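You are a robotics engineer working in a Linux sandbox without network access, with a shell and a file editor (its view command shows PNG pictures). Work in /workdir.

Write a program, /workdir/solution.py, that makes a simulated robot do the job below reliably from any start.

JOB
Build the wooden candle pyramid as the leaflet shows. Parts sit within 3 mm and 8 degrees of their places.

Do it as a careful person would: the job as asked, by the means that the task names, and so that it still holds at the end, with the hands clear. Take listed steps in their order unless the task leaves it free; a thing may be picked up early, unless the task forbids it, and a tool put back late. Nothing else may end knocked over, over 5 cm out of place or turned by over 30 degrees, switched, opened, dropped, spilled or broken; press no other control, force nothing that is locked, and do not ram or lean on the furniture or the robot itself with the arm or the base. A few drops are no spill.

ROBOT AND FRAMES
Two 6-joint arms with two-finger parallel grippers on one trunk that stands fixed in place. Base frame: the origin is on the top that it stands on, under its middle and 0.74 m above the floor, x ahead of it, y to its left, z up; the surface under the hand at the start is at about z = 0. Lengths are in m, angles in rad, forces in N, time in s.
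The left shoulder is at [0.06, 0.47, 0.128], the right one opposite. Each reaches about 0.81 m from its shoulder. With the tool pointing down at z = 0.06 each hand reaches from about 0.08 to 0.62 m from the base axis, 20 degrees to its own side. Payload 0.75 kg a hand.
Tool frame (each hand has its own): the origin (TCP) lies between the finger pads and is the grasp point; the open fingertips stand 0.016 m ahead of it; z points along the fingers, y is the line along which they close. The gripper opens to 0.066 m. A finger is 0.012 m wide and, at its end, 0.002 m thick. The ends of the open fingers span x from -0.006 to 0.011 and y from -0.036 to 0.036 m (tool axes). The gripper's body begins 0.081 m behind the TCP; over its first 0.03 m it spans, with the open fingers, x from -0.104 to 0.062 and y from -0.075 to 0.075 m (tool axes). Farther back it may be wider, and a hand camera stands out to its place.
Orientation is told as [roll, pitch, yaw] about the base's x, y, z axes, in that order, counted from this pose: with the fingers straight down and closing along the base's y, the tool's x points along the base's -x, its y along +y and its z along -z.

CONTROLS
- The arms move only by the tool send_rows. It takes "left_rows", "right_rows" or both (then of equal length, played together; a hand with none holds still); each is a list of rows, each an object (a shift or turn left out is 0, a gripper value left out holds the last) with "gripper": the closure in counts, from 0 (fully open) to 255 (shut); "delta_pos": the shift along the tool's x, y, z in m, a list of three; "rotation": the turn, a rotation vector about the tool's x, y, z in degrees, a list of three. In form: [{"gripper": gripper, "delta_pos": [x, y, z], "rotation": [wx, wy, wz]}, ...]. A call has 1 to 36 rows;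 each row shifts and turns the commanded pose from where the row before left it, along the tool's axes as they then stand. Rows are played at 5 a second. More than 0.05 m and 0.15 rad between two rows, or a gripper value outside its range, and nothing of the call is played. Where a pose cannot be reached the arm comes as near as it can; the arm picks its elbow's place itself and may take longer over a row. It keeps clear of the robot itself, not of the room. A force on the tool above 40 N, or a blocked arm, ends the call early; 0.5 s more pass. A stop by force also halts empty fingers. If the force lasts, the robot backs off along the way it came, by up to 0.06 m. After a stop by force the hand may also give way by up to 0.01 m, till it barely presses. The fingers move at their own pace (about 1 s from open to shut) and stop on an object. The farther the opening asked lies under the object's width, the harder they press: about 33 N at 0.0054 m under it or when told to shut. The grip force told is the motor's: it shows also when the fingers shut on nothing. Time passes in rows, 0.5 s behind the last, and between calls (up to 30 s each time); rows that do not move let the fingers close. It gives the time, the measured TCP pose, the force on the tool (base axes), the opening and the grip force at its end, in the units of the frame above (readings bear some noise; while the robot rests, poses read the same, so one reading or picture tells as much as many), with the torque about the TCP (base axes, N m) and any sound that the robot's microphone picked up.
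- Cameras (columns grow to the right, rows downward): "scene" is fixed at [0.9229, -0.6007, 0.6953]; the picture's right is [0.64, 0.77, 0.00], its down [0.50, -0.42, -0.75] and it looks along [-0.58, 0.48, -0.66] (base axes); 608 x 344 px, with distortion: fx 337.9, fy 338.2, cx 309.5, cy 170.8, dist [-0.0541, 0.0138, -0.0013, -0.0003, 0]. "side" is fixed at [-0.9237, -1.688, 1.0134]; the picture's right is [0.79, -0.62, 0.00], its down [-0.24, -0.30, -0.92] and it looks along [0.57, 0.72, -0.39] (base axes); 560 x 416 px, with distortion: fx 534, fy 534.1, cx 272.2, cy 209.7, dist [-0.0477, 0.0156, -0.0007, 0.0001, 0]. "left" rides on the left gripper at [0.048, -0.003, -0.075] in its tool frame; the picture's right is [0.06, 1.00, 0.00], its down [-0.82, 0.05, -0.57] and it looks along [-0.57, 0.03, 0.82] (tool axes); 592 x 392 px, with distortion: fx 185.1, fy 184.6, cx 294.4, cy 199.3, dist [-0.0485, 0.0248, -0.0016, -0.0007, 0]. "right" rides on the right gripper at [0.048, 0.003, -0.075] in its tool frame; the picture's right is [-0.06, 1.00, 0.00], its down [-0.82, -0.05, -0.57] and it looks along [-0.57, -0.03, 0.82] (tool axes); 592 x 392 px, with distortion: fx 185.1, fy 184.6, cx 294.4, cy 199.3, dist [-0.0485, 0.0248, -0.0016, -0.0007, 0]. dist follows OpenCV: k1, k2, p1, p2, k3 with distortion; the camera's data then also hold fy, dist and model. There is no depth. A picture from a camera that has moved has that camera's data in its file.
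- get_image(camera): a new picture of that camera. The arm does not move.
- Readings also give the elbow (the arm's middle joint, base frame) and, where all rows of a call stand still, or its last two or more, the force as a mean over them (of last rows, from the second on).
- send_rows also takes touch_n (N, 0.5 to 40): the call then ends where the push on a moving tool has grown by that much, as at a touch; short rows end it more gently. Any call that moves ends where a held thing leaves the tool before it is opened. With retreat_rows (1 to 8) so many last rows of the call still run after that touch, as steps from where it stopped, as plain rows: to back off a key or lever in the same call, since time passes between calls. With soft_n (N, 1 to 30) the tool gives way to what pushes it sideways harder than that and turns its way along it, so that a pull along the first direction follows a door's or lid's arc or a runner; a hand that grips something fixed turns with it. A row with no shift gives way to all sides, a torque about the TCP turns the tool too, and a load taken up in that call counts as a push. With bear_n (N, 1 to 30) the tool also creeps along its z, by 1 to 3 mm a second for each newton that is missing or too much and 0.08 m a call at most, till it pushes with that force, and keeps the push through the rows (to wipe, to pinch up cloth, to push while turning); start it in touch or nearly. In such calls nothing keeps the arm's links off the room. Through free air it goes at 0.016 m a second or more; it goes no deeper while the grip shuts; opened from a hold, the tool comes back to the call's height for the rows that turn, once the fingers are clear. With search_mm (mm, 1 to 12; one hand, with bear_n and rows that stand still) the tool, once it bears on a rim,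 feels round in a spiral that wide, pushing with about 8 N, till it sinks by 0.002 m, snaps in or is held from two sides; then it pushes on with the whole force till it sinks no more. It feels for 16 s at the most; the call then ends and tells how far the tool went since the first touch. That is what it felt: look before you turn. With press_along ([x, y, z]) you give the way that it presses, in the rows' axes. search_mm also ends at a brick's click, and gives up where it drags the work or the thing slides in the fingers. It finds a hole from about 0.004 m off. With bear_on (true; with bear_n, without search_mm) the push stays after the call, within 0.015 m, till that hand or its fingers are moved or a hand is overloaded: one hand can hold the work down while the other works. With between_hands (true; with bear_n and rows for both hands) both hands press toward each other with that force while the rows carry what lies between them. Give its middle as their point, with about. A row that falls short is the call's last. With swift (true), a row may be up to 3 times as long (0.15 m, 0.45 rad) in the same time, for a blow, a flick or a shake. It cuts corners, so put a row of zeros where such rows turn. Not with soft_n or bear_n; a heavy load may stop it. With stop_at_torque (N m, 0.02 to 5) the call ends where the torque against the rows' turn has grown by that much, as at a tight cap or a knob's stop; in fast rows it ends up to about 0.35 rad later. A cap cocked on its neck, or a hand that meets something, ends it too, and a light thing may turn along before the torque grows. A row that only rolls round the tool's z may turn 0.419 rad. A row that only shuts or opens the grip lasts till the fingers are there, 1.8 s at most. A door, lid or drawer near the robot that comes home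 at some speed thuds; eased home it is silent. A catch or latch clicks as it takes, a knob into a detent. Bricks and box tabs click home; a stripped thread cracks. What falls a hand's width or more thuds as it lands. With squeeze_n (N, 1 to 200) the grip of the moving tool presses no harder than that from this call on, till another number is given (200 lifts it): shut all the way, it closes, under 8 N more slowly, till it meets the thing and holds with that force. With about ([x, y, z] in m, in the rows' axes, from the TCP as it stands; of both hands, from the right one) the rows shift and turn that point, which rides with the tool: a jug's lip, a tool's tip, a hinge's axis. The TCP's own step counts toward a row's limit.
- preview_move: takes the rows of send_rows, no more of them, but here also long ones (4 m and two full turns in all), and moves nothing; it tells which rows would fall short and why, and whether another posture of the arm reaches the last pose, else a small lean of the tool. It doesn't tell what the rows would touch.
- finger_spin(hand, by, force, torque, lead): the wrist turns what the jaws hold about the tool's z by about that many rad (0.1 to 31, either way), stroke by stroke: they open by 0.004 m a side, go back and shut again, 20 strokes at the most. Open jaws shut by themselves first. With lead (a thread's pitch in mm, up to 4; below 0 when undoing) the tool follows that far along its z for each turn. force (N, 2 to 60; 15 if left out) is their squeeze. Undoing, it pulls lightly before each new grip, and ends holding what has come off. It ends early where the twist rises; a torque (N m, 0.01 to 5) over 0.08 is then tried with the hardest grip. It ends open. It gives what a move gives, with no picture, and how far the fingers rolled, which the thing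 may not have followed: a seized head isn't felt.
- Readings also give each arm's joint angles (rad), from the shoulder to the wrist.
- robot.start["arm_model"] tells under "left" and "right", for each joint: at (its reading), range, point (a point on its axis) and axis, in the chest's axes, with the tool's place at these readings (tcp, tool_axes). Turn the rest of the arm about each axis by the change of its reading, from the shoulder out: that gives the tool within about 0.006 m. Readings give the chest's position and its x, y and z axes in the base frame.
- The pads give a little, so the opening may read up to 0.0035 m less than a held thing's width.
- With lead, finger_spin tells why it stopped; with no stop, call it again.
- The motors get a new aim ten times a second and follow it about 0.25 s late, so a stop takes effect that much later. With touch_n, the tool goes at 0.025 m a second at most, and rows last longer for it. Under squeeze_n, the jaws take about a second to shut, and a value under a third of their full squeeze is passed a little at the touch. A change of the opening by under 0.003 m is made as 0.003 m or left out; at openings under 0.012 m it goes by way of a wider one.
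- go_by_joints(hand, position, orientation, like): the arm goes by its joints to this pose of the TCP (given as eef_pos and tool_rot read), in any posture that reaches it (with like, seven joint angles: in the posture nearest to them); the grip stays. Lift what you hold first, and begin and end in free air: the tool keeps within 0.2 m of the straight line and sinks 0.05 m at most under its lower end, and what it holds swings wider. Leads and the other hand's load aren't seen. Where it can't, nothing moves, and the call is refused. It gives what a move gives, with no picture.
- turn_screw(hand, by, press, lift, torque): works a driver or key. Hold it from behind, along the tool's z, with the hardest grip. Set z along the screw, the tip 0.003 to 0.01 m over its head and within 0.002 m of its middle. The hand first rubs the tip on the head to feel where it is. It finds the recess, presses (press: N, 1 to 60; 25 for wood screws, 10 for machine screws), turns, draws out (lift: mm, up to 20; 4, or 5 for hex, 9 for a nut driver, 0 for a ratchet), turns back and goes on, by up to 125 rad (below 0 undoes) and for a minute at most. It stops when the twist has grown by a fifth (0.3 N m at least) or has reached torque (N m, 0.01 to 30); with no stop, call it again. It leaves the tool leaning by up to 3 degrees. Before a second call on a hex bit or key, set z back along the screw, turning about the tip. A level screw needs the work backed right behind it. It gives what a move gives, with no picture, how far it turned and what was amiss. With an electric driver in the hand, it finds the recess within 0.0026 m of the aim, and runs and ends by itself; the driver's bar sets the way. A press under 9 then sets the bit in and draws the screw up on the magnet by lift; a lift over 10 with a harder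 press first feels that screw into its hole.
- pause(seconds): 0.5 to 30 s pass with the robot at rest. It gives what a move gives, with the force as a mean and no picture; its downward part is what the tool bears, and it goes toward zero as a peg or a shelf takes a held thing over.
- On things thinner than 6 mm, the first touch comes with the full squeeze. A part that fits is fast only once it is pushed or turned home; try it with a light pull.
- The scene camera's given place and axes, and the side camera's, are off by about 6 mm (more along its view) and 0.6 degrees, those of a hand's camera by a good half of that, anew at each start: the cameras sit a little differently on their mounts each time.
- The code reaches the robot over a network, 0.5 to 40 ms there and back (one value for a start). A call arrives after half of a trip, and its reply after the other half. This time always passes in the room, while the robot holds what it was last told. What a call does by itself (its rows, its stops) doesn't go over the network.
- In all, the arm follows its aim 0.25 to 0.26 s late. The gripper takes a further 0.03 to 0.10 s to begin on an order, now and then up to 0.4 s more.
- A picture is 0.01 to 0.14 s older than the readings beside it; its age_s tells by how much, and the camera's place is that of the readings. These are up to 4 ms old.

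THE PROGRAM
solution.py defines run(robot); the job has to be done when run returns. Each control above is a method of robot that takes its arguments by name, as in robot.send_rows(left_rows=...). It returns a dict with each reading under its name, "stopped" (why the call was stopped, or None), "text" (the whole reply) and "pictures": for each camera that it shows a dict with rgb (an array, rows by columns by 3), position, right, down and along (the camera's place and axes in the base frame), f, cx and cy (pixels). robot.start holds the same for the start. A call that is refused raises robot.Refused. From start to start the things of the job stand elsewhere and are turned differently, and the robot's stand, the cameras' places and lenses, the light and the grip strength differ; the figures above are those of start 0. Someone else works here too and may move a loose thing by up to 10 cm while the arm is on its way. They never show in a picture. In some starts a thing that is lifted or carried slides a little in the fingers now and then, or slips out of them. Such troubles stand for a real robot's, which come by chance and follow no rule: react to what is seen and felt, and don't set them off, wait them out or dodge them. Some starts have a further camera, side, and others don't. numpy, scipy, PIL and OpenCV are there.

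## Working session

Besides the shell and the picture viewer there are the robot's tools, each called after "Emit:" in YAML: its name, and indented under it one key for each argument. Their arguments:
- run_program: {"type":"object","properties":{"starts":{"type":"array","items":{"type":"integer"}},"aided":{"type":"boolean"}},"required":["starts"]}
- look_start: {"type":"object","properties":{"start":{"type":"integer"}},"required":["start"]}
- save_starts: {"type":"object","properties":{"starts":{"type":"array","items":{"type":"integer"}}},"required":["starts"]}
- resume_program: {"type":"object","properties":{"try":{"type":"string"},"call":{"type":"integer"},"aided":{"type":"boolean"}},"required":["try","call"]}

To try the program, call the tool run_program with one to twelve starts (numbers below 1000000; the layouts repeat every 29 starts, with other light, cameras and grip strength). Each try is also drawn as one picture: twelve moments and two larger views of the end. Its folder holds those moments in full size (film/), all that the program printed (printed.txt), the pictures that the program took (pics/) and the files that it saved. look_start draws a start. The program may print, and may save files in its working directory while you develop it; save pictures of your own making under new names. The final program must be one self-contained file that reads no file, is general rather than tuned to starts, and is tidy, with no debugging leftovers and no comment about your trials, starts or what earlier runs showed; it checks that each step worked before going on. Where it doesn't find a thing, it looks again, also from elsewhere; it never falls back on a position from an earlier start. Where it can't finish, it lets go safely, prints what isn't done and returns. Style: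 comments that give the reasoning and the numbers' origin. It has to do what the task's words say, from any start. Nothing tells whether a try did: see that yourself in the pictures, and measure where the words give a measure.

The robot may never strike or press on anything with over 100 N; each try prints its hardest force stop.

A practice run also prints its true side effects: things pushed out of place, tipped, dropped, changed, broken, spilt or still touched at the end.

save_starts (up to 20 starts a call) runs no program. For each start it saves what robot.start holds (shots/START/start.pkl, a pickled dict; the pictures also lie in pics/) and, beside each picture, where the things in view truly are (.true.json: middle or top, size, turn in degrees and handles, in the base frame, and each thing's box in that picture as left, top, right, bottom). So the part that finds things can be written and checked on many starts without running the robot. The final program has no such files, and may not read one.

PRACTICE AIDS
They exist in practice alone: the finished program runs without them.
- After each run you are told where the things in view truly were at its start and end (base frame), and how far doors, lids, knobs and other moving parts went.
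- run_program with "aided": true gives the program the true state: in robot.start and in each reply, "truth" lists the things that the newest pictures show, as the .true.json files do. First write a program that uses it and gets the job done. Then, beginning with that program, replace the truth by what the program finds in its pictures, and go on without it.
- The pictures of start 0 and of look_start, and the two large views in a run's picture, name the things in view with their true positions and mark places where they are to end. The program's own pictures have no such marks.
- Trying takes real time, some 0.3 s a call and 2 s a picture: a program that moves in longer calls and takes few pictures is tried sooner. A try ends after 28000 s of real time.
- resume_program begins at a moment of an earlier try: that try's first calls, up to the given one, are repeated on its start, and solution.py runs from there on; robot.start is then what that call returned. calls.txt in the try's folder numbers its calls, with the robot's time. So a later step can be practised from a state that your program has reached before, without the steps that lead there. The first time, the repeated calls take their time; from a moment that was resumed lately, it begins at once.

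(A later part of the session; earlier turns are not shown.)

Emit:
run_program:
  starts: [127,128,129,130,131,132,133,134,135,136]

```text
start 127: the program ran to its end; ended at 3015 s after 1376 calls; force stops 0; side effects: none; picture: runs/040_start127/film.png
truly, at the start (base frame, m): pyramid base middle [0.328, -0.067, 0.016], turned -91.0 degrees; wooden pillar middle [0.423, 0.288, 0.069], turned -99.0 degrees; red candle middle [0.364, 0.297, 0.043], turned -99.0 degrees; wooden pillar middle [0.414, 0.229, 0.069], turned -99.0 degrees; red candle middle [0.355, 0.238, 0.043], turned -99.0 degrees; wooden pillar middle [0.405, 0.17, 0.069], turned -99.0 degrees; red candle middle [0.346, 0.178, 0.043], turned -99.0 degrees; pyramid turntable middle [0.18, 0.153, 0.075], turned 37.0 degrees; little fir tree middle [0.323, 0.364, 0.026], turned 29.0 degrees; little snowman middle [0.133, 0.285, 0.026], turned 33.0 degrees; little bell middle [0.476, -0.087, 0.024], turned 133.0 degrees; three-armed yoke middle [0.299, -0.276, 0.007], turned -91.0 degrees; vane hub middle [0.249, -0.457, 0.024], turned 124.0 degrees; wooden vane middle [0.382, -0.628, 0.011], turned -65.0 degrees; wooden vane middle [0.12, -0.274, 0.011], turned 68.0 degrees; wooden vane middle [0.488, -0.283, 0.011], turned 13.0 degrees
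truly, at the end (base frame, m): pyramid base middle [0.328, -0.067, 0.016], turned -91.0 degrees; wooden pillar middle [0.293, -0.125, 0.079], turned -31.0 degrees; red candle middle [0.371, 0.004, 0.053], turned -136.0 degrees; wooden pillar middle [0.396, -0.068, 0.079], turned -91.0 degrees; red candle middle [0.368, -0.14, 0.053], turned -91.0 degrees; wooden pillar middle [0.295, -0.008, 0.079], turned -120.0 degrees; red candle middle [0.244, -0.066, 0.053], turned -91.0 degrees; pyramid turntable middle [0.328, -0.067, 0.093], turned 88.0 degrees; little fir tree middle [0.358, -0.068, 0.06], turned -139.0 degrees; little snowman middle [0.313, -0.04, 0.06], turned 150.0 degrees; little bell middle [0.312, -0.092, 0.058], turned 145.0 degrees; three-armed yoke middle [0.321, -0.053, 0.131], turned 29.0 degrees; vane hub middle [0.328, -0.066, 0.176], turned 88.0 degrees; wooden vane middle [0.276, -0.033, 0.188], turned 148.0 degrees; wooden vane middle [0.33, -0.004, 0.187], turned 88.0 degrees; wooden vane middle [0.488, -0.283, 0.011], turned 13.0 degrees
Looking round again: not all parts are to be found.
real 3304 pics 378 moves 1940 cpu 802 calls 1377 MB 418

start 128: the program ran to its end; ended at 1939 s after 1059 calls; force stops 0; side effects: none; picture: runs/040_start128/film.png
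truly, at the start (base frame, m): pyramid base middle [0.345, -0.079, 0.016], turned -95.0 degrees; wooden pillar middle [0.468, 0.294, 0.069], turned -91.0 degrees; red candle middle [0.408, 0.294, 0.043], turned -91.0 degrees; wooden pillar middle [0.467, 0.234, 0.069], turned -91.0 degrees; red candle middle [0.407, 0.234, 0.043], turned -91.0 degrees; wooden pillar middle [0.467, 0.174, 0.069], turned -91.0 degrees; red candle middle [0.407, 0.174, 0.043], turned -91.0 degrees; pyramid turntable middle [0.313, 0.11, 0.075], turned -80.0 degrees; little fir tree middle [0.284, 0.239, 0.026], turned -24.0 degrees; little snowman middle [0.548, 0.292, 0.026], turned 122.0 degrees; little bell middle [0.219, 0.16, 0.024], turned 130.0 degrees; three-armed yoke middle [0.3, -0.285, 0.007], turned -90.0 degrees; vane hub middle [0.127, -0.087, 0.024], turned 15.0 degrees; wooden vane middle [0.43, -0.288, 0.027], turned -124.0 degrees; wooden vane middle [0.331, -0.439, 0.011], turned -13.0 degrees; wooden vane middle [0.542, -0.474, 0.011], turned -75.0 degrees
truly, at the end (base frame, m): pyramid base middle [0.345, -0.079, 0.016], turned -95.0 degrees; wooden pillar middle [0.316, -0.017, 0.079], turned -126.0 degrees; red candle middle [0.262, -0.072, 0.053], turned -97.0 degrees; wooden pillar middle [0.307, -0.135, 0.079], turned -155.0 degrees; red candle middle [0.393, -0.011, 0.053], turned 127.0 degrees; wooden pillar middle [0.413, -0.085, 0.079], turned -107.0 degrees; red candle middle [0.381, -0.154, 0.053], turned -33.0 degrees; pyramid turntable middle [0.345, -0.079, 0.093], turned -149.0 degrees; little fir tree middle [0.33, -0.053, 0.06], turned -112.0 degrees; little snowman middle [0.331, -0.105, 0.06], turned -162.0 degrees; little bell middle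 [0.376, -0.078, 0.058], turned -138.0 degrees; three-armed yoke middle [0.337, -0.091, 0.131], turned 145.0 degrees; vane hub middle [0.346, -0.079, 0.176], turned -26.0 degrees; wooden vane middle [0.351, -0.14, 0.189], turned -86.0 degrees; wooden vane middle [0.291, -0.052, 0.189], turned 154.0 degrees; wooden vane middle [0.397, -0.044, 0.189], turned 34.0 degrees
real 2195 pics 255 moves 1577 cpu 204 calls 1059 MB 394

start 129: the program ran to its end; ended at 1791 s after 997 calls; force stops 0; side effects: none; picture: runs/040_start129/film.png
truly, at the start (base frame, m): pyramid base middle [0.291, 0.053, 0.016], turned 0.0 degrees; wooden pillar middle [0.468, 0.386, 0.069], turned -88.0 degrees; red candle middle [0.408, 0.384, 0.043], turned -88.0 degrees; wooden pillar middle [0.471, 0.326, 0.069], turned -88.0 degrees; red candle middle [0.411, 0.324, 0.043], turned -88.0 degrees; wooden pillar middle [0.473, 0.266, 0.069], turned -88.0 degrees; red candle middle [0.413, 0.264, 0.043], turned -88.0 degrees; pyramid turntable middle [0.286, 0.259, 0.075], turned 179.0 degrees; little fir tree middle [0.367, 0.506, 0.026], turned 5.0 degrees; little snowman middle [0.316, 0.337, 0.026], turned 48.0 degrees; little bell middle [0.238, 0.36, 0.024], turned -42.0 degrees; three-armed yoke middle [0.3, -0.175, 0.007], turned -82.0 degrees; vane hub middle [0.163, -0.289, 0.024], turned -109.0 degrees; wooden vane middle [0.34, -0.463, 0.011], turned -99.0 degrees; wooden vane middle [0.45, -0.175, 0.026], turned 0.0 degrees; wooden vane middle [0.49, -0.01, 0.011], turned 92.0 degrees
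truly, at the end (base frame, m): pyramid base middle [0.291, 0.053, 0.016], turned 0.0 degrees; wooden pillar middle [0.29, 0.122, 0.079], turned -135.0 degrees; red candle middle [0.219, 0.095, 0.053], turned -105.0 degrees; wooden pillar middle [0.232, 0.019, 0.079], turned -106.0 degrees; red candle middle [0.363, 0.095, 0.053], turned 165.0 degrees; wooden pillar middle [0.35, 0.02, 0.079], turned -106.0 degrees; red candle middle [0.291, -0.03, 0.053], turned -147.0 degrees; pyramid turntable middle [0.29, 0.054, 0.093], turned -157.0 degrees; little fir tree middle [0.273, 0.029, 0.06], turned 118.0 degrees; little snowman middle [0.321, 0.05, 0.06], turned -169.0 degrees; little bell middle [0.279, 0.082, 0.058], turned 9.0 degrees; three-armed yoke middle [0.29, 0.07, 0.131], turned 0.0 degrees; vane hub middle [0.29, 0.054, 0.176], turned 24.0 degrees; wooden vane middle [0.241, 0.09, 0.189], turned 144.0 degrees; wooden vane middle [0.297, 0.115, 0.189], turned 84.0 degrees; wooden vane middle [0.234, 0.029, 0.189], turned -156.0 degrees
real 2011 pics 259 moves 1434 cpu 174 calls 997 MB 393

start 130: the program ran to its end; ended at 1778 s after 992 calls; force stops 0; side effects: none; picture: runs/040_start130/film.png
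truly, at the start (base frame, m): pyramid base middle [0.34, -0.02, 0.016], turned -90.0 degrees; wooden pillar middle [0.377, 0.391, 0.069], turned -88.0 degrees; red candle middle [0.318, 0.389, 0.043], turned -88.0 degrees; wooden pillar middle [0.379, 0.331, 0.069], turned -88.0 degrees; red candle middle [0.319, 0.329, 0.043], turned -88.0 degrees; wooden pillar middle [0.381, 0.271, 0.069], turned -88.0 degrees; red candle middle [0.321, 0.269, 0.043], turned -88.0 degrees; pyramid turntable middle [0.135, 0.311, 0.075], turned 104.0 degrees; little fir tree middle [0.313, 0.211, 0.026], turned -40.0 degrees; little snowman middle [0.191, 0.42, 0.026], turned 176.0 degrees; little bell middle [0.43, 0.114, 0.024], turned -88.0 degrees; three-armed yoke middle [0.196, -0.22, 0.007], turned -171.0 degrees; vane hub middle [0.213, -0.417, 0.024], turned 134.0 degrees; wooden vane middle [0.167, 0.042, 0.011], turned -17.0 degrees; wooden vane middle [0.557, -0.223, 0.011], turned 46.0 degrees; wooden vane middle [0.593, -0.383, 0.011], turned -13.0 degrees
truly, at the end (base frame, m): pyramid base middle [0.34, -0.02, 0.016], turned -90.0 degrees; wooden pillar middle [0.306, 0.039, 0.079], turned -135.0 degrees; red candle middle [0.381, 0.052, 0.053], turned -120.0 degrees; wooden pillar middle [0.408, -0.02, 0.079], turned -106.0 degrees; red candle middle [0.257, -0.02, 0.053], turned -61.0 degrees; wooden pillar middle [0.306, -0.078, 0.079], turned -135.0 degrees; red candle middle [0.382, -0.092, 0.053], turned -150.0 degrees; pyramid turntable middle [0.34, -0.02, 0.093], turned -149.0 degrees; little fir tree middle [0.325, -0.046, 0.06], turned -99.0 degrees; little snowman middle [0.371, -0.019, 0.06], turned -169.0 degrees; little bell middle [0.325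, 0.006, 0.058], turned -57.0 degrees; three-armed yoke middle [0.355, -0.019, 0.131], turned -90.0 degrees; vane hub middle [0.34, -0.02, 0.176], turned 60.0 degrees; wooden vane middle [0.402, -0.02, 0.189], turned 0.0 degrees; wooden vane middle [0.309, -0.073, 0.189], turned -120.0 degrees; wooden vane middle [0.31, 0.033, 0.189], turned 120.0 degrees
real 1889 pics 255 moves 1305 cpu 173 calls 992 MB 405

start 131: the program ran to its end; ended at 1771 s after 993 calls; force stops 0; side effects: none; picture: runs/040_start131/film.png
truly, at the start (base frame, m): pyramid base middle [0.361, 0.079, 0.016], turned -89.0 degrees; wooden pillar middle [0.452, 0.444, 0.069], turned -99.0 degrees; red candle middle [0.392, 0.453, 0.043], turned -99.0 degrees; wooden pillar middle [0.442, 0.384, 0.069], turned -99.0 degrees; red candle middle [0.383, 0.394, 0.043], turned -99.0 degrees; wooden pillar middle [0.433, 0.325, 0.069], turned -99.0 degrees; red candle middle [0.374, 0.334, 0.043], turned -99.0 degrees; pyramid turntable middle [0.091, 0.281, 0.075], turned -177.0 degrees; little fir tree middle [0.196, 0.492, 0.026], turned 175.0 degrees; little snowman middle [0.547, 0.473, 0.026], turned 154.0 degrees; little bell middle [0.238, 0.284, 0.024], turned -99.0 degrees; three-armed yoke middle [0.25, -0.199, 0.007], turned 1.0 degrees; vane hub middle [0.08, -0.22, 0.024], turned 93.0 degrees; wooden vane middle [0.45, -0.075, 0.026], turned 0.0 degrees; wooden vane middle [0.622, -0.365, 0.011], turned -40.0 degrees; wooden vane middle [0.582, -0.182, 0.011], turned -57.0 degrees
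truly, at the end (base frame, m): pyramid base middle [0.361, 0.079, 0.016], turned -89.0 degrees; wooden pillar middle [0.429, 0.081, 0.079], turned -117.0 degrees; red candle middle [0.405, 0.008, 0.053], turned -178.0 degrees; wooden pillar middle [0.329, 0.02, 0.079], turned -165.0 degrees; red candle middle [0.401, 0.152, 0.053], turned 152.0 degrees; wooden pillar middle [0.326, 0.137, 0.079], turned -135.0 degrees; red candle middle [0.278, 0.077, 0.053], turned -73.0 degrees; pyramid turntable middle [0.362, 0.079, 0.093], turned -141.0 degrees; little fir tree middle [0.351, 0.05, 0.06], turned 34.0 degrees; little snowman middle [0.391, 0.083, 0.06], turned 103.0 degrees; little bell middle [0.343, 0.102, 0.058], turned -17.0 degrees; three-armed yoke middle [0.378, 0.08, 0.131], turned -89.0 degrees; vane hub middle [0.362, 0.079, 0.176], turned -22.0 degrees; wooden vane middle [0.354, 0.14, 0.189], turned 98.0 degrees; wooden vane middle [0.37, 0.018, 0.189], turned -82.0 degrees; wooden vane middle [0.305, 0.102, 0.189], turned 158.0 degrees
real 1981 pics 252 moves 1405 cpu 188 calls 993 MB 391

start 132: the program ran to its end; ended at 1837 s after 1019 calls; force stops 0; side effects: none; picture: runs/040_start132/film.png
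truly, at the start (base frame, m): pyramid base middle [0.239, -0.049, 0.016], turned 171.0 degrees; wooden pillar middle [0.471, 0.272, 0.069], turned -89.0 degrees; red candle middle [0.411, 0.27, 0.043], turned -89.0 degrees; wooden pillar middle [0.472, 0.212, 0.069], turned -89.0 degrees; red candle middle [0.412, 0.21, 0.043], turned -89.0 degrees; wooden pillar middle [0.474, 0.152, 0.069], turned -89.0 degrees; red candle middle [0.414, 0.15, 0.043], turned -89.0 degrees; pyramid turntable middle [0.19, 0.172, 0.075], turned 132.0 degrees; little fir tree middle [0.335, 0.344, 0.026], turned 72.0 degrees; little snowman middle [0.288, 0.142, 0.026], turned -76.0 degrees; little bell middle [0.134, 0.315, 0.024], turned 149.0 degrees; three-armed yoke middle [0.207, -0.286, 0.007], turned 19.0 degrees; vane hub middle [0.643, -0.347, 0.024], turned 99.0 degrees; wooden vane middle [0.265, -0.524, 0.011], turned 153.0 degrees; wooden vane middle [0.445, -0.128, 0.011], turned -118.0 degrees; wooden vane middle [0.523, -0.327, 0.011], turned -52.0 degrees
truly, at the end (base frame, m): pyramid base middle [0.239, -0.049, 0.016], turned 171.0 degrees; wooden pillar middle [0.186, -0.007, 0.079], turned -128.0 degrees; red candle middle [0.252, 0.033, 0.053], turned -158.0 degrees; wooden pillar middle [0.303, -0.025, 0.079], turned -144.0 degrees; red candle middle [0.162, -0.079, 0.053], turned -83.0 degrees; wooden pillar middle [0.229, -0.116, 0.079], turned -128.0 degrees; red candle middle [0.304, -0.101, 0.053], turned -24.0 degrees; pyramid turntable middle [0.239, -0.049, 0.093], turned 70.0 degrees; little fir tree middle [0.234, -0.02, 0.06], turned -98.0 degrees; little snowman middle [0.216, -0.068, 0.06], turned -97.0 degrees; little bell middle [0.268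, -0.06, 0.058], turned -36.0 degrees; three-armed yoke middle [0.237, -0.064, 0.131], turned 171.0 degrees; vane hub middle [0.239, -0.049, 0.176], turned 69.0 degrees; wooden vane middle [0.217, -0.106, 0.189], turned -111.0 degrees; wooden vane middle [0.278, -0.097, 0.189], turned -51.0 degrees; wooden vane middle [0.2, -0.001, 0.189], turned 129.0 degrees
real 1990 pics 260 moves 1391 cpu 185 calls 1019 MB 394

start 133: the program ran to its end; ended at 1749 s after 969 calls; force stops 0; side effects: none; picture: runs/040_start133/film.png
truly, at the start (base frame, m): pyramid base middle [0.29, 0.047, 0.016], turned -90.0 degrees; wooden pillar middle [0.456, 0.395, 0.069], turned -81.0 degrees; red candle middle [0.397, 0.386, 0.043], turned -81.0 degrees; wooden pillar middle [0.465, 0.336, 0.069], turned -81.0 degrees; red candle middle [0.406, 0.327, 0.043], turned -81.0 degrees; wooden pillar middle [0.474, 0.277, 0.069], turned -81.0 degrees; red candle middle [0.415, 0.268, 0.043], turned -81.0 degrees; pyramid turntable middle [0.303, 0.219, 0.075], turned 91.0 degrees; little fir tree middle [0.43, 0.151, 0.026], turned 67.0 degrees; little snowman middle [0.261, 0.361, 0.026], turned 93.0 degrees; little bell middle [0.306, 0.505, 0.024], turned -53.0 degrees; three-armed yoke middle [0.303, -0.205, 0.007], turned -85.0 degrees; vane hub middle [0.263, -0.345, 0.024], turned -179.0 degrees; wooden vane middle [0.468, -0.105, 0.026], turned -1.0 degrees; wooden vane middle [0.559, -0.265, 0.011], turned -36.0 degrees; wooden vane middle [0.068, -0.215, 0.011], turned -146.0 degrees
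truly, at the end (base frame, m): pyramid base middle [0.29, 0.047, 0.016], turned -90.0 degrees; wooden pillar middle [0.256, 0.106, 0.079], turned -136.0 degrees; red candle middle [0.332, 0.118, 0.053], turned -180.0 degrees; wooden pillar middle [0.358, 0.047, 0.079], turned -90.0 degrees; red candle middle [0.207, 0.047, 0.053], turned -60.0 degrees; wooden pillar middle [0.256, -0.012, 0.079], turned -150.0 degrees; red candle middle [0.331, -0.025, 0.053], turned -150.0 degrees; pyramid turntable middle [0.29, 0.047, 0.093], turned 79.0 degrees; little fir tree middle [0.281, 0.074, 0.06], turned -32.0 degrees; little snowman middle [0.27, 0.024, 0.06], turned 38.0 degrees; little bell middle [0.32, 0.041, 0.058], turned 57.0 degrees; three-armed yoke middle [0.306, 0.047, 0.131], turned -90.0 degrees; vane hub middle [0.29, 0.047, 0.176], turned -55.0 degrees; wooden vane middle [0.316, 0.103, 0.189], turned 65.0 degrees; wooden vane middle [0.229, 0.041, 0.189], turned -175.0 degrees; wooden vane middle [0.326, -0.003, 0.189], turned -55.0 degrees
real 1904 pics 254 moves 1333 cpu 170 calls 969 MB 390

start 134: the program ran to its end; ended at 2068 s after 1155 calls; force stops 0; side effects: none; picture: runs/040_start134/film.png
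truly, at the start (base frame, m): pyramid base middle [0.21, 0.109, 0.016], turned -180.0 degrees; wooden pillar middle [0.386, 0.433, 0.069], turned -103.0 degrees; red candle middle [0.327, 0.447, 0.043], turned -103.0 degrees; wooden pillar middle [0.372, 0.375, 0.069], turned -103.0 degrees; red candle middle [0.314, 0.388, 0.043], turned -103.0 degrees; wooden pillar middle [0.358, 0.316, 0.069], turned -103.0 degrees; red candle middle [0.3, 0.33, 0.043], turned -103.0 degrees; pyramid turntable middle [0.15, 0.326, 0.075], turned 55.0 degrees; little fir tree middle [0.543, 0.407, 0.026], turned 44.0 degrees; little snowman middle [0.225, 0.531, 0.026], turned 87.0 degrees; little bell middle [0.19, 0.417, 0.024], turned 92.0 degrees; three-armed yoke middle [0.242, -0.123, 0.007], turned -91.0 degrees; vane hub middle [0.274, -0.264, 0.024], turned -171.0 degrees; wooden vane middle [0.386, 0.079, 0.011], turned 79.0 degrees; wooden vane middle [0.26, -0.42, 0.011], turned -2.0 degrees; wooden vane middle [0.518, -0.148, 0.011], turned -95.0 degrees
truly, at the end (base frame, m): pyramid base middle [0.209, 0.109, 0.016], turned -179.0 degrees; wooden pillar middle [0.21, 0.041, 0.079], turned -164.0 degrees; red candle middle [0.207, 0.192, 0.053], turned 157.0 degrees; wooden pillar middle [0.267, 0.144, 0.079], turned -179.0 degrees; red candle middle [0.281, 0.068, 0.053], turned -104.0 degrees; wooden pillar middle [0.149, 0.142, 0.079], turned -150.0 degrees; red candle middle [0.137, 0.066, 0.053], turned 176.0 degrees; pyramid turntable middle [0.209, 0.109, 0.093], turned 73.0 degrees; little fir tree middle [0.187, 0.088, 0.06], turned 175.0 degrees; little snowman middle [0.238, 0.1, 0.06], turned 57.0 degrees; little bell middle [0.202, 0.138,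 0.058], turned 151.0 degrees; three-armed yoke middle [0.222, 0.116, 0.131], turned -59.0 degrees; vane hub middle [0.209, 0.109, 0.176], turned -43.0 degrees; wooden vane middle [0.267, 0.127, 0.189], turned 17.0 degrees; wooden vane middle [0.254, 0.067, 0.189], turned -43.0 degrees; wooden vane middle [0.222, 0.168, 0.189], turned 77.0 degrees
real 2282 pics 294 moves 1656 cpu 181 calls 1155 MB 395

start 135: the program ran to its end; ended at 1799 s after 1013 calls; force stops 0; side effects: none; picture: runs/040_start135/film.png
truly, at the start (base frame, m): pyramid base middle [0.24, 0.08, 0.016], turned -90.0 degrees; wooden pillar middle [0.382, 0.414, 0.069], turned -98.0 degrees; red candle middle [0.322, 0.422, 0.043], turned -98.0 degrees; wooden pillar middle [0.373, 0.355, 0.069], turned -98.0 degrees; red candle middle [0.314, 0.363, 0.043], turned -98.0 degrees; wooden pillar middle [0.365, 0.295, 0.069], turned -98.0 degrees; red candle middle [0.306, 0.304, 0.043], turned -98.0 degrees; pyramid turntable middle [0.036, 0.211, 0.075], turned 0.0 degrees; little fir tree middle [0.073, 0.108, 0.026], turned -129.0 degrees; little snowman middle [0.227, 0.403, 0.026], turned -117.0 degrees; little bell middle [0.445, 0.5, 0.024], turned 40.0 degrees; three-armed yoke middle [0.159, -0.139, 0.007], turned -32.0 degrees; vane hub middle [0.215, -0.281, 0.024], turned 90.0 degrees; wooden vane middle [0.325, -0.099, 0.027], turned -178.0 degrees; wooden vane middle [0.05, -0.31, 0.011], turned -36.0 degrees; wooden vane middle [0.348, -0.155, 0.026], turned 1.0 degrees
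truly, at the end (base frame, m): pyramid base middle [0.24, 0.08, 0.016], turned -90.0 degrees; wooden pillar middle [0.206, 0.021, 0.079], turned 180.0 degrees; red candle middle [0.282, 0.008, 0.053], turned -150.0 degrees; wooden pillar middle [0.308, 0.08, 0.079], turned 165.0 degrees; red candle middle [0.157, 0.08, 0.053], turned -44.0 degrees; wooden pillar middle [0.206, 0.139, 0.079], turned -134.0 degrees; red candle middle [0.282, 0.152, 0.053], turned -177.0 degrees; pyramid turntable middle [0.24, 0.08, 0.093], turned 78.0 degrees; little fir tree middle [0.22, 0.057, 0.06], turned 24.0 degrees; little snowman middle [0.27, 0.074, 0.06], turned -158.0 degrees; little bell middle [0.231, 0.108, 0.058], turned 44.0 degrees; three-armed yoke middle [0.232, 0.092, 0.131], turned 30.0 degrees; vane hub middle [0.24, 0.079, 0.176], turned 175.0 degrees; wooden vane middle [0.266, 0.024, 0.189], turned -65.0 degrees; wooden vane middle [0.205, 0.029, 0.189], turned -125.0 degrees; wooden vane middle [0.301, 0.074, 0.189], turned -5.0 degrees
real 1988 pics 258 moves 1390 cpu 173 calls 1013 MB 390

start 136: the program ran to its end; ended at 1887 s after 1043 calls; force stops 0; side effects: none; picture: runs/040_start136/film.png
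truly, at the start (base frame, m): pyramid base middle [0.34, -0.02, 0.016], turned -90.0 degrees; wooden pillar middle [0.47, 0.327, 0.069], turned -91.0 degrees; red candle middle [0.41, 0.328, 0.043], turned -91.0 degrees; wooden pillar middle [0.469, 0.267, 0.069], turned -91.0 degrees; red candle middle [0.409, 0.268, 0.043], turned -91.0 degrees; wooden pillar middle [0.468, 0.207, 0.069], turned -91.0 degrees; red candle middle [0.408, 0.208, 0.043], turned -91.0 degrees; pyramid turntable middle [0.204, 0.219, 0.075], turned -102.0 degrees; little fir tree middle [0.205, -0.149, 0.026], turned 98.0 degrees; little snowman middle [0.42, 0.125, 0.026], turned 17.0 degrees; little bell middle [0.331, 0.398, 0.024], turned -140.0 degrees; three-armed yoke middle [0.3, -0.218, 0.007], turned -90.0 degrees; vane hub middle [0.169, -0.355, 0.024], turned 51.0 degrees; wooden vane middle [0.631, -0.209, 0.011], turned 88.0 degrees; wooden vane middle [0.468, -0.209, 0.011], turned -96.0 degrees; wooden vane middle [0.449, -0.274, 0.026], turned -1.0 degrees
truly, at the end (base frame, m): pyramid base middle [0.34, -0.02, 0.016], turned -90.0 degrees; wooden pillar middle [0.306, 0.039, 0.079], turned -137.0 degrees; red candle middle [0.382, 0.052, 0.053], turned 165.0 degrees; wooden pillar middle [0.408, -0.02, 0.079], turned -106.0 degrees; red candle middle [0.257, -0.019, 0.053], turned -60.0 degrees; wooden pillar middle [0.306, -0.078, 0.079], turned -135.0 degrees; red candle middle [0.382, -0.092, 0.053], turned -90.0 degrees; pyramid turntable middle [0.34, -0.02, 0.093], turned -141.0 degrees; little fir tree middle [0.322, 0.003, 0.06], turned 123.0 degrees; little snowman middle [0.33, -0.048, 0.06], turned 83.0 degrees; little bell middle [0.37, -0.015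, 0.058], turned 50.0 degrees; three-armed yoke middle [0.333, -0.033, 0.131], turned 150.0 degrees; vane hub middle [0.34, -0.02, 0.176], turned 56.0 degrees; wooden vane middle [0.368, -0.075, 0.189], turned -64.0 degrees; wooden vane middle [0.313, 0.035, 0.189], turned 116.0 degrees; wooden vane middle [0.279, -0.016, 0.189], turned 176.0 degrees
real 2043 pics 262 moves 1439 cpu 185 calls 1043 MB 413
```

```bash
cd /workdir; ./rep 040 900; cat rep | head -50
```

```text
start127  @90:CLOSER rail @100:CLOSER hub @108:CLOSER vane @116:CLOSER vane @125:CLOSER vane @175:CLOSER vane @176:CLOSER vane @222:CLOSER vane @230:CLOSER vane @281:CLOSER vane [281 Trouble('not all parts are to be found')] @372:CLOSER vane @374:CLOSER vane @416:CLOSER vane @462:CLOSER vaneS505 turL treL [546 tree LOST] ..6.. pilL canLv canL>(81) ..5.. vanL [1064 vane LOST] [1158 vane is not to be found] @1221:CLOSER vane <found vane 2 [0.448 -0.292 0.007]> vanR>(218) ..3.. vanR TIMEOUT
start128 S82 ..5.. pilL [247 holder LOST] ..12.. vanR> vanR>v vanL(82) @910:TURN60r vanR>(78) staL BUILT
start129 S82 ..17.. vanR @798:TURN30l vanR [862 right hand is held up]v vanR>(85) staL BUILT
start130 S83 ..7.. pilL canLv ..10.. vanR> vanR>v vanL(80) staL BUILT
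start131 S82 ..17.. vanR> vanRv vanR>(80) staL BUILT
start132 S82 turL [88 turntable LOST] <found turntable 0 [0.238 0.240 0.001]> ..16.. vanR> @787:TURN-60r vanR>(78) vanR>v vanL(86) staL BUILT
start133 S82 ..19.. staL BUILT
start134 S83 ..8.. canL [459 candle won't go in] [549 candle won't go in](224) ..11.. staL BUILT
start135 S82 ..15.. vanR @722:TURN60l vanR vanR> vanRv @866:TURN60l vanL>(99) staL BUILT
start136 S84 ..7.. pilL canLv ..5.. hubR [577 hub LOST] <found hub 0 [0.247 -0.313 0.000]> ..5.. vanR @828:TURN90l vanR>(78) vanR> staL BUILT
#!/usr/bin/env python3
import sys,glob,re
for d in sorted(glob.glob(f'/workdir/runs/{sys.argv[1]}_*')):
    out=[];last=0
    for l in open(d+'/notes.txt'):
        w=l.split()
        if len(w)<3 or not w[0].isdigit(): continue
        n,k=int(w[0]),w[2]
        if k=='pick': out.append(' '+w[3][:3]+w[4][0].upper()); 
        elif k=='meet': out.append('>')
        elif k=='CHECKPOINT':
            if w[3]!='0' and n-last>70 and last: out.append('(%d)'%(n-last))
            if w[3]=='0': out.append('S%d'%n)
            last=n
        elif k=='turn': out.append(' @%d:TURN%s%s'%(n,w[4],w[5][0]))
        elif k=='down!': out.append('v')
        elif k in('push','closer','DROP'): out.append(' @%d:%s %s'%(n,k.upper(),w[3]))
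        elif k=='TROUBLE': out.append(' [%d %s]'%(n,' '.join(w[3:]).replace('the ','').replace('is not where it was','LOST')))
        elif k in('STOPPED','SHORT','SOUND'): out.append(' {%d %s %s}'%(n,k,' '.join(w[3:])[-45:] if k!='STOPPED' else ' '.join(w[3:])[:60]))
        elif k=='found': out.append(' <found %s>'%' '.join(w[3:8]))
        elif k in('BUILT','CRASH','TIMEOUT'): out.append(' '+k)
    s=''.join(out); s=re.sub(r'( (tur|tre|sno|bel|pil|can|yok|hub|van|sta)[LR]>?){3,}(?= )',lambda m:' ..%d..%s'%(m.group(0).count(' '),m.group(1)),s)
    print(d.split('_')[-1],s[:int(sys.argv[2]) if len(sys.argv)>2 else 900])
```

```bash
cd /workdir && cat src/55_take.py src/60_put.py
```

```text
# ---------------------------------------------------------------------------- taking a part

class Hands(Planner):
    def track(self, views, body):
        """Find a body, and what it stands in, afresh in views of one arm. That arm's own errors end up in
        their poses, where they do no harm to a grasp close by."""
        for view in views:
            view.spread = spread(shift(z=0.12), 0.25, 0.08)
        root, before = body.chain[-1], Memory(body.chain, [])
        if root is not self.base:  # of which little shows from close to the pyramid
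            search(views, root, play(root, 2.0 if len(views) == 1 else 1.0))
        wheel = next((link for link in body.chain if link.spins), body)
        group = [wheel] + self.riders(wheel) if body.seated else [body]
        free = {link: play(link) for link in body.chain + group}
        fit_turned(views, free, wheel, 18 * wheel.spins)
        best = Memory(free, views)
        share, count = overall(fit(views[-1:], free, WIDE_FIT[-1:]), group)  # it may have been moved since the first view
        best.restore()
        note("track", body, len(views), share, count, change(before.bodies[root], root.own) * 1e3, heading(inv(before.bodies[wheel]) @ wheel.own) / DEG)
        if share < SEEN and count > 8:
            before.restore()
            raise Lost(body)

    def reach(self, arm, body, G, width, aloft=False):
        """Bring the open fingers round a body for the grasp G, after two looks from different sides."""
        def target(back=0.0):
            return body.place @ inv(G) @ shift(z=-back)

        arm.local, wide = np.eye(4), opening(body, width)
        arm.failures.append(target())  # until it has worked
        centre, ready = (target() @ PAD)[:3, 3], arm.joints(target(45 * MM))
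        if arm.gap < 0.05:
            arm.grip(WIDEST)
        if not aloft and body.chain[-1] is not self.base:
            # Whatever has been moved may stand anywhere within 0.1 m, so the first look is from above all of it.
            self.unseen = [drum(centre, 130, apply(body.place, body.shape.corners)[:, 2].max())]
        try:
            seen = self.go_and_see(arm, [body], centre, 50 * MM, (0.11, 0.24), View(arm, ready, self.bodies), ready)
        finally:
            self.unseen = []
        views = [self.look(arm)] if seen else []
        if views:
            self.track(views, body)
            self.audit(views, 0.3)
        if not self.travel(arm, arm.joints(target(45 * MM)), wide):
            raise Trouble(f"no way to the {body.kind}")
        arm.sync()
        arm.glide(target(26 * MM))
        views.append(self.look(arm))
        self.track(views, body)
        try:
            arm.settle(target(12 * MM), 1.5 * MM)
            arm.settle(target(), step=4 * MM)
        except Trouble:
            self.release(arm, wide)
            raise
        note("at grasp", change(arm.hand(), target()) * 1e3)

    def take(self, arm, body, G, width, aloft=False):
        """Close the fingers on a body with the grasp G."""
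        self.reach(arm, body, G, width, aloft)
        arm.grip(0)
        note("shut", arm.gap * 1e3, width * 1e3)
        if not max(width - PAD_GIVE, EMPTY) < arm.gap < width + 2.5 * MM:
            self.release(arm, opening(body, width))
            raise Trouble(f"the fingers missed the {body.kind}")
        # The pads centre the part and square it to themselves; along them it stays as it was met.
        body.attach(holder=arm)
        square, widths, _, _ = grasps(body.kind, True)
        slips = change(PAD, body.own @ inv(square[widths == width]) @ PAD)
        k = np.linalg.norm(slips * [10, 10, 10, 1, 1, 1], axis=1).argmin()
        slip, G = slips[k] * [1, 0, 1, 0, 1, 0], square[widths == width][k]
        body.own, body.seated, arm.width = PAD @ motion(slip) @ inv(PAD) @ G, False, width
        arm.failures.pop()

    def release(self, arm, gap):
        """Open the fingers and draw them back along themselves, as far as the arm can."""
        arm.grip(gap)
        H = arm.hand() @ shift(z=-np.array([45, 30, 15]) * MM)
        for back in H[np.isfinite(arm.joints(H)).all(1)][:1]:
            arm.glide(back, 6 * MM)

    def check_grip(self, arm):
        """Look at the part in the fingers, which may have let it slide."""
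        body = arm.held
        before = body.own
        share, count = refit([self.look(arm)], {body: play(body, 1.5)}, body)[body]
        note("grip", body, share, count, change(PAD, body.own @ inv(before) @ PAD) * 1e3)
        if share < SEEN:
            body.own = before

    def pick(self, body, arm, G, width):
        note("pick", body, arm.side, lean(G @ FINGERS_DOWN) / DEG, (inv(G) @ PAD)[:3, 3] * 1e3, width * 1e3)
        self.rest(arm.other)
        self.take(arm, body, G, width)
        arm.glide(shift(z=18 * MM) @ arm.hand(), 4 * MM)
        arm.glide(shift(z=22 * MM) @ arm.hand())
        self.check_grip(arm)

    def hand_over(self, body, seat):
        """Pass a part to the other hand, so that it suits the seat. False if there is no way."""
        giver, taker = body.holder, body.holder.other
        self.rest(taker)
        meetings = self.meetings(giver, body, body.own, giver.width, self.onward(taker, body, seat))
        meeting = next((m for m in meetings if self.travel(giver, m[0])), None)
        if meeting is None:
            return False
        note("meet", giver.hand()[:3, 3], lean(meeting[1] @ FINGERS_DOWN) / DEG)
        self.check_grip(giver)
        body.attach()
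        try:
            self.take(taker, body, *meeting[1:3], aloft=True)
        finally:
            if not body.holder and giver.gap > EMPTY:
                body.attach(holder=giver)
        self.release(giver, giver.width + LET_GO)
        self.rest(giver)
        self.check_grip(taker)
        return True

    def put_down(self, arm, seat=None):
        """Set what the arm holds down on the bare table, upright if it can stand and the arm can do that, and
        if possible so that it can be taken from there to the seat."""
        body, count, spots = arm.held, 600, []
        note("down!", body)
        self.rest(arm.other)
        arm.local, held = np.eye(4), body.own
        solids, skin = self.solids(arm, (body, arm.other)), SLIM[body.shape]
        for rest in rests(body.kind)[:2] * (body.kind != "star") + [resting(body.kind, up) for up in FALLEN[body.kind]]:
            high = 0.5 * MM + 6 * MM * RANDOM.random(count) ** 4  # fingers that reach under it need room
            yaw, roll = turn(2, RANDOM.uniform(-np.pi, np.pi, (2, count)))
            T = shift(*RANDOM.uniform((0.1, -0.35), (0.45, 0.35), (count, 2)).T, high) @ yaw @ rest
            T = T @ roll if body.kind in ROUND else T
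            cost = self.costs(arm, T @ inv(held), arm.width + LET_GO, 40 * MM, solids) + high / MM
            cost[least_distance(apply(T, skin), np.full(len(skin), 25 * MM), solids, False) < 4 * MM] = np.inf
            spots += list(T[np.argsort(cost)[:min(6, np.isfinite(cost).sum())]])

        def handy(T):
            body.holder, body.own = None, T
            way = self.choose(body, seat)
            body.holder, body.own = arm, held
            return way is not None

        for T in itertools.chain(filter(handy, spots if seat else []), spots):
            if self.travel(arm, arm.joints(shift(z=40 * MM) @ T @ inv(held))):
                arm.sync()
                arm.settle(T @ inv(held), MM, 4 * MM)
                body.attach()
                return self.release(arm, arm.width + LET_GO)
        raise Trouble(f"there is no place to put the {body.kind} down")

    def turn_wheel(self, wheel, angle):
        """Turn the turntable or the hub, stroke by stroke, as far as a free hand can."""
        goal = wheel.own @ turn(2, angle)
        for _ in range(5):
            left = heading(inv(wheel.own) @ goal)
            if abs(left) < 12 * DEG or not any(self.stroke(wheel, left / parts) for parts in (1, 2, 3) if abs(left) / parts < 100 * DEG):
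                return

    def stroke(self, wheel, angle):
        """Turn the turntable by its spindle, or the hub by one of its vanes. False if no hand can."""
        handles = [body for body in self.all("vane") if body.parent is wheel] or [wheel]
        backlash = 9 * DEG * np.sign(angle) * (wheel not in handles)  # of a bar between fingers that don't grip it
        start, ways = wheel.own, []
        for arm, handle in ((arm, handle) for arm in self.arms if not arm.held for handle in handles):
            G, widths, cost, final = grasps(handle.kind)
            along = []
            for turned in np.linspace(0, angle + backlash, 5):
                wheel.own = start @ turn(2, turned)
                along.append(self.pick_costs(arm, handle, G[final], widths[final]))
            total = cost[final] + np.max(along, 0)
            ways.append((total.min(), arm, handle, G[final][total.argmin()], widths[final][total.argmin()]))
        wheel.own = start
        cost, arm, handle, G, width = min(ways, key=lambda way: way[0])
        if np.isinf(cost):
            return False
        note("turn", wheel, angle / DEG, arm.side, cost)
        self.rest(arm.other)
        self.reach(arm, handle, G, width)
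        arm.grip(0 if handle is wheel else width + 5 * MM)  # a vane is only nudged along; gripped, it would work loose
        arm.failures.pop()
        axis, H = wheel.place, arm.hand()
        try:
            arc = arm.joints(axis @ turn(2, np.linspace(0, angle + backlash, 6 + int(abs(angle) / (3 * DEG))))[1:] @ inv(axis) @ H)
            arm.follow(arc[np.isfinite(arc).all(1).cumprod() > 0])
            arm.glide(arm.hand())
        finally:
            wheel.own = wheel.own @ turn(2, heading(inv(axis) @ arm.hand() @ inv(H) @ axis) - backlash)
            self.release(arm, width + OPEN)
        self.track([self.look(arm)], handle)
        return True


# ---------------------------------------------------------------------------- putting a part in

KEYED = ("yoke", "vane", "star")  # the parts whose turn about the vertical matters


def astray(body, miss):
    """Down in its seat a part has under 1 mm of play; one that has missed stands higher, far beside it, or askew.
    Heights are measured to 0.5 mm, but those of the long plain sticks only to 2.5 mm."""
    height = 3.5 * MM if body.kind in ("pillar", "candle") else 2 * MM
    return np.hypot(*miss[:2]) > 5 * MM or abs(miss[2]) > height or np.linalg.norm(miss[3:6 if body.kind in KEYED else 5]) > 6.5 * DEG


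class Insertion:
    """Brings a held part down into its seat, with the other arm's camera as a second eye."""

    def __init__(self, space, body, seat, goal):
        self.space, self.body, self.seat, self.goal = space, body, seat, goal
        self.arm, self.eyes = body.holder, [body.holder]
        # Heights are measured to 2 mm or so, and under its rim nothing but a hole's floor holds a part up.
        self.doubt = min(seat.mouths[-1] / 2, 3.5 * MM)

    def above(self, height):
        """The hand's pose with the part this high over its place."""
        return self.seat.parent.place @ self.goal @ shift(z=height) @ inv(self.body.own)

    def offset(self):
        return change(self.seat.parent.place @ self.goal, self.body.place)

    def height(self):
        return self.offset()[2]

    def caught(self):
        """Whether a vane is so deep in its slot that it could lift the hub off the spindle if it were pulled."""
        return self.body.kind == "vane" and self.height() < self.seat.depth - 5 * MM

    def call_helper(self):
        helper = self.arm.other
        if helper.gap < 0.05:
            helper.grip(WIDEST)
        mouth = (self.seat.parent.place @ self.goal @ shift(z=self.seat.mouths[-1]))[:3, 3]
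        reach = 100 * MM if self.body.kind in ("yoke", "turntable") else 35 * MM
        own = View(self.arm, self.arm.q, self.space.bodies)
        if any(self.space.go_and_see(helper, [self.body, self.seat.parent], mouth, reach, far, own) for far in ((0.11, 0.2), (0.2, 0.32))):
            self.eyes.append(helper)

    def sight(self, afresh=False):
        """Measure the part against its seat, and see that both are there."""
        body, parent = self.body, self.seat.parent
        views = [self.space.look(arm) for arm in self.eyes]
        views[-1].mate = views[0]
        for view in views:
            view.C = view.arm.local @ view.expected
        before = body.own, parent.place
        riders = [b for b in self.space.riders(parent) if b is not body]
        free = {link: play(link) for link in parent.chain + riders + [body]}
        found = refit(views, free, body, afresh)
        if parent.spins and overall(found, [parent] + riders)[0] < SEEN + 0.1:
            found = fit_turned(views, free, parent, 18)
        note("sight", " ".join("%s %.2f/%d" % (b.kind[:3], s, n) for b, (s, n) in found.items() if b not in riders), "offset", self.offset() * 1e3, "grip", change(before[0], body.own) * 1e3, "parent", change(before[1], parent.place) * 1e3)
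        for group in ([parent] + riders, [body]):
            share, count = overall(found, group)
            if share < SEEN and count > 20:
                raise Lost(group[0])
        for view in views:
            view.arm.local = view.C @ inv(view.expected)

    def wiggle(self, height, radius):
        """Two circles at this height, widening to the radius."""
        k = np.arange(1, 18)
        r = radius * np.minimum(k / 10, 1) * (k < 17)
        path = self.arm.joints(shift(r * np.cos(k * np.pi / 4), r * np.sin(k * np.pi / 4)) @ self.above(height))
        if np.isfinite(path).all():
            self.arm.follow(path)

    def lower(self, mouth, end, radius):
        """Feel the part past a mouth and down to a height. The arm is its own spring, of about 3.5 N a mm: an aim
        2.5 mm under the touch presses lightly, and circling then finds a hole that was just missed."""
        stuck = 0
        while self.height() > end + 0.8 * MM and stuck < (1 if self.height() < end + self.doubt else 2):
            height = self.height()
            aim = min(height, mouth) - 2.5 * MM if height > mouth - MM else max(height - 5 * MM, end - 1.5 * MM)
            self.arm.glide(self.above(aim), 1.7 * MM, 12 * MM)
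            note("down", aim * 1e3, self.offset() * 1e3, self.arm.force)
            if self.height() > max(aim + 1.8 * MM, end + 0.8 * MM):
                self.wiggle(self.height() - 2.2 * MM, radius + stuck * 0.9 * MM)
                note("wiggled", self.offset() * 1e3, self.arm.force)
            stuck = stuck + 1 if self.height() > min(height, mouth) - MM else 0

    def enter(self, mouth, end):
        """Try afresh from above the mouth until the part is down. The arm scatters by about 0.7 mm with each
        move, which is more than most holes allow, so a try may fail by chance."""
        for attempt in range(4):
            self.arm.settle(self.above(mouth + 3 * MM), 0.7 * MM, 3 * MM)
            self.sight(attempt > 0)
            for again in (False, True):
                self.lower(mouth, end, (1.4 + 0.3 * attempt) * MM)
                self.sight()
                if self.height() < end + (self.doubt if again else 1.5 * MM) or self.caught():
                    return
                if self.height() > mouth - 2 * MM:
                    break
            self.arm.glide(self.above(mouth + 7 * MM), 3 * MM)
            self.arm.sync()
        raise Trouble(f"the {self.body.kind} won't go in")

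    def bring_down(self):
        arm, mouths = self.arm, self.seat.mouths
        if self.caught():
            self.call_helper()
            self.sight()
            return self.lower(mouths[0], 0, 1.4 * MM)
        arm.sync()
        self.space.check_grip(arm)
        arm.glide(self.above(mouths[0] + 11 * MM), 5 * MM)
        self.call_helper()
        self.sight(True)
        for mouth, end in zip(mouths, [*(mouths[1:] + 5 * MM), 0]):
            self.enter(mouth, end)

    def let_go(self):
        self.arm.glide(self.arm.hand())  # takes the spring out of the arm, or it would jump as it lets go
        self.body.attach(parent=self.seat.parent)
        self.space.release(self.arm, self.arm.width + LET_GO)

    def run(self):
        arm, body = self.arm, self.body
        arm.failures.append(self.above(0))
        try:
            self.bring_down()
        except Trouble:
            if body.holder and self.caught():
                self.let_go()
            elif body.holder:
                arm.glide(shift(z=np.clip(self.seat.depth + 20 * MM - self.height(), 0, 0.07)) @ arm.hand(), 4 * MM)
            raise
        self.let_go()
        self.sight(True)
        note("SEATED", body, self.offset() * 1e3)
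        if not self.space.sits(body, self.goal):
            raise Trouble(f"the {body.kind} sits badly")


class Fitter(Hands):
    def sits(self, body, goal):
        """Count a part as seated if the pose just measured agrees with this one on its parent."""
        miss = change(goal, body.own)
        if not astray(body, miss):
            body.own, body.seated = goal @ turn(2, miss[5]), True
            if body.kind == "hub":  # it can turn on the spindle
                body.attach(parent=self.base)
        return body.seated

    def insert(self, body, seat):
        """Put a held part into the seat. False if it is not held so that it can get there."""
        arm = body.holder
        arm.local = np.eye(4)
        held = shift(z=1.5 * MM) @ body.own[None]  # the fingertips may land that much too early
        (cost,), (angle,) = self.turned_costs(arm, body, seat, held, arm.width)
        if np.isinf(cost) or arm.width < 3 * MM:  # by its blade, a vane can't be guided
            return False
        self.turn_wheel(seat.parent, angle)
        cost = self.seat_costs(arm, body, seat, held, arm.width)[0]
        self.rest(arm.other)
        self.audit([self.look(arm.other)], 0.6, [self.base])
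        for k in np.argsort(cost)[:min(5, np.isfinite(cost).sum())]:
            insertion = Insertion(self, body, seat, seat.poses[k])
            if self.travel(arm, arm.joints(insertion.above(seat.depth + 20 * MM))):
                note("insert", body, arm.side, cost[k], arm.q)
                insertion.run()
                return True
        return False

    def push_home(self, body, seat):
        """Take a new hold on a vane that is stuck in its slot, and press it down."""
        seat.poses = seat.poses[[np.linalg.norm(seat.poses[:, :3, 3] - body.own[:3, 3], axis=1).argmin()]]
        ways = [(arm, *self.onward(arm, body, seat)) for arm in self.arms if not arm.held]
        arm, G, widths, cost, angles = min(ways, key=lambda way: way[3].min())
        k = cost.argmin()
        if np.isinf(cost[k]):
            raise Trouble("no hand gets at a vane that is stuck")
        note("push", body, arm.side, body.own[2, 3] * 1e3 - 38)
        self.turn_wheel(seat.parent, angles[k])
        self.rest(arm.other)
        self.take(arm, body, G[k], widths[k])
        Insertion(self, body, seat, seat.poses[0]).run()
```

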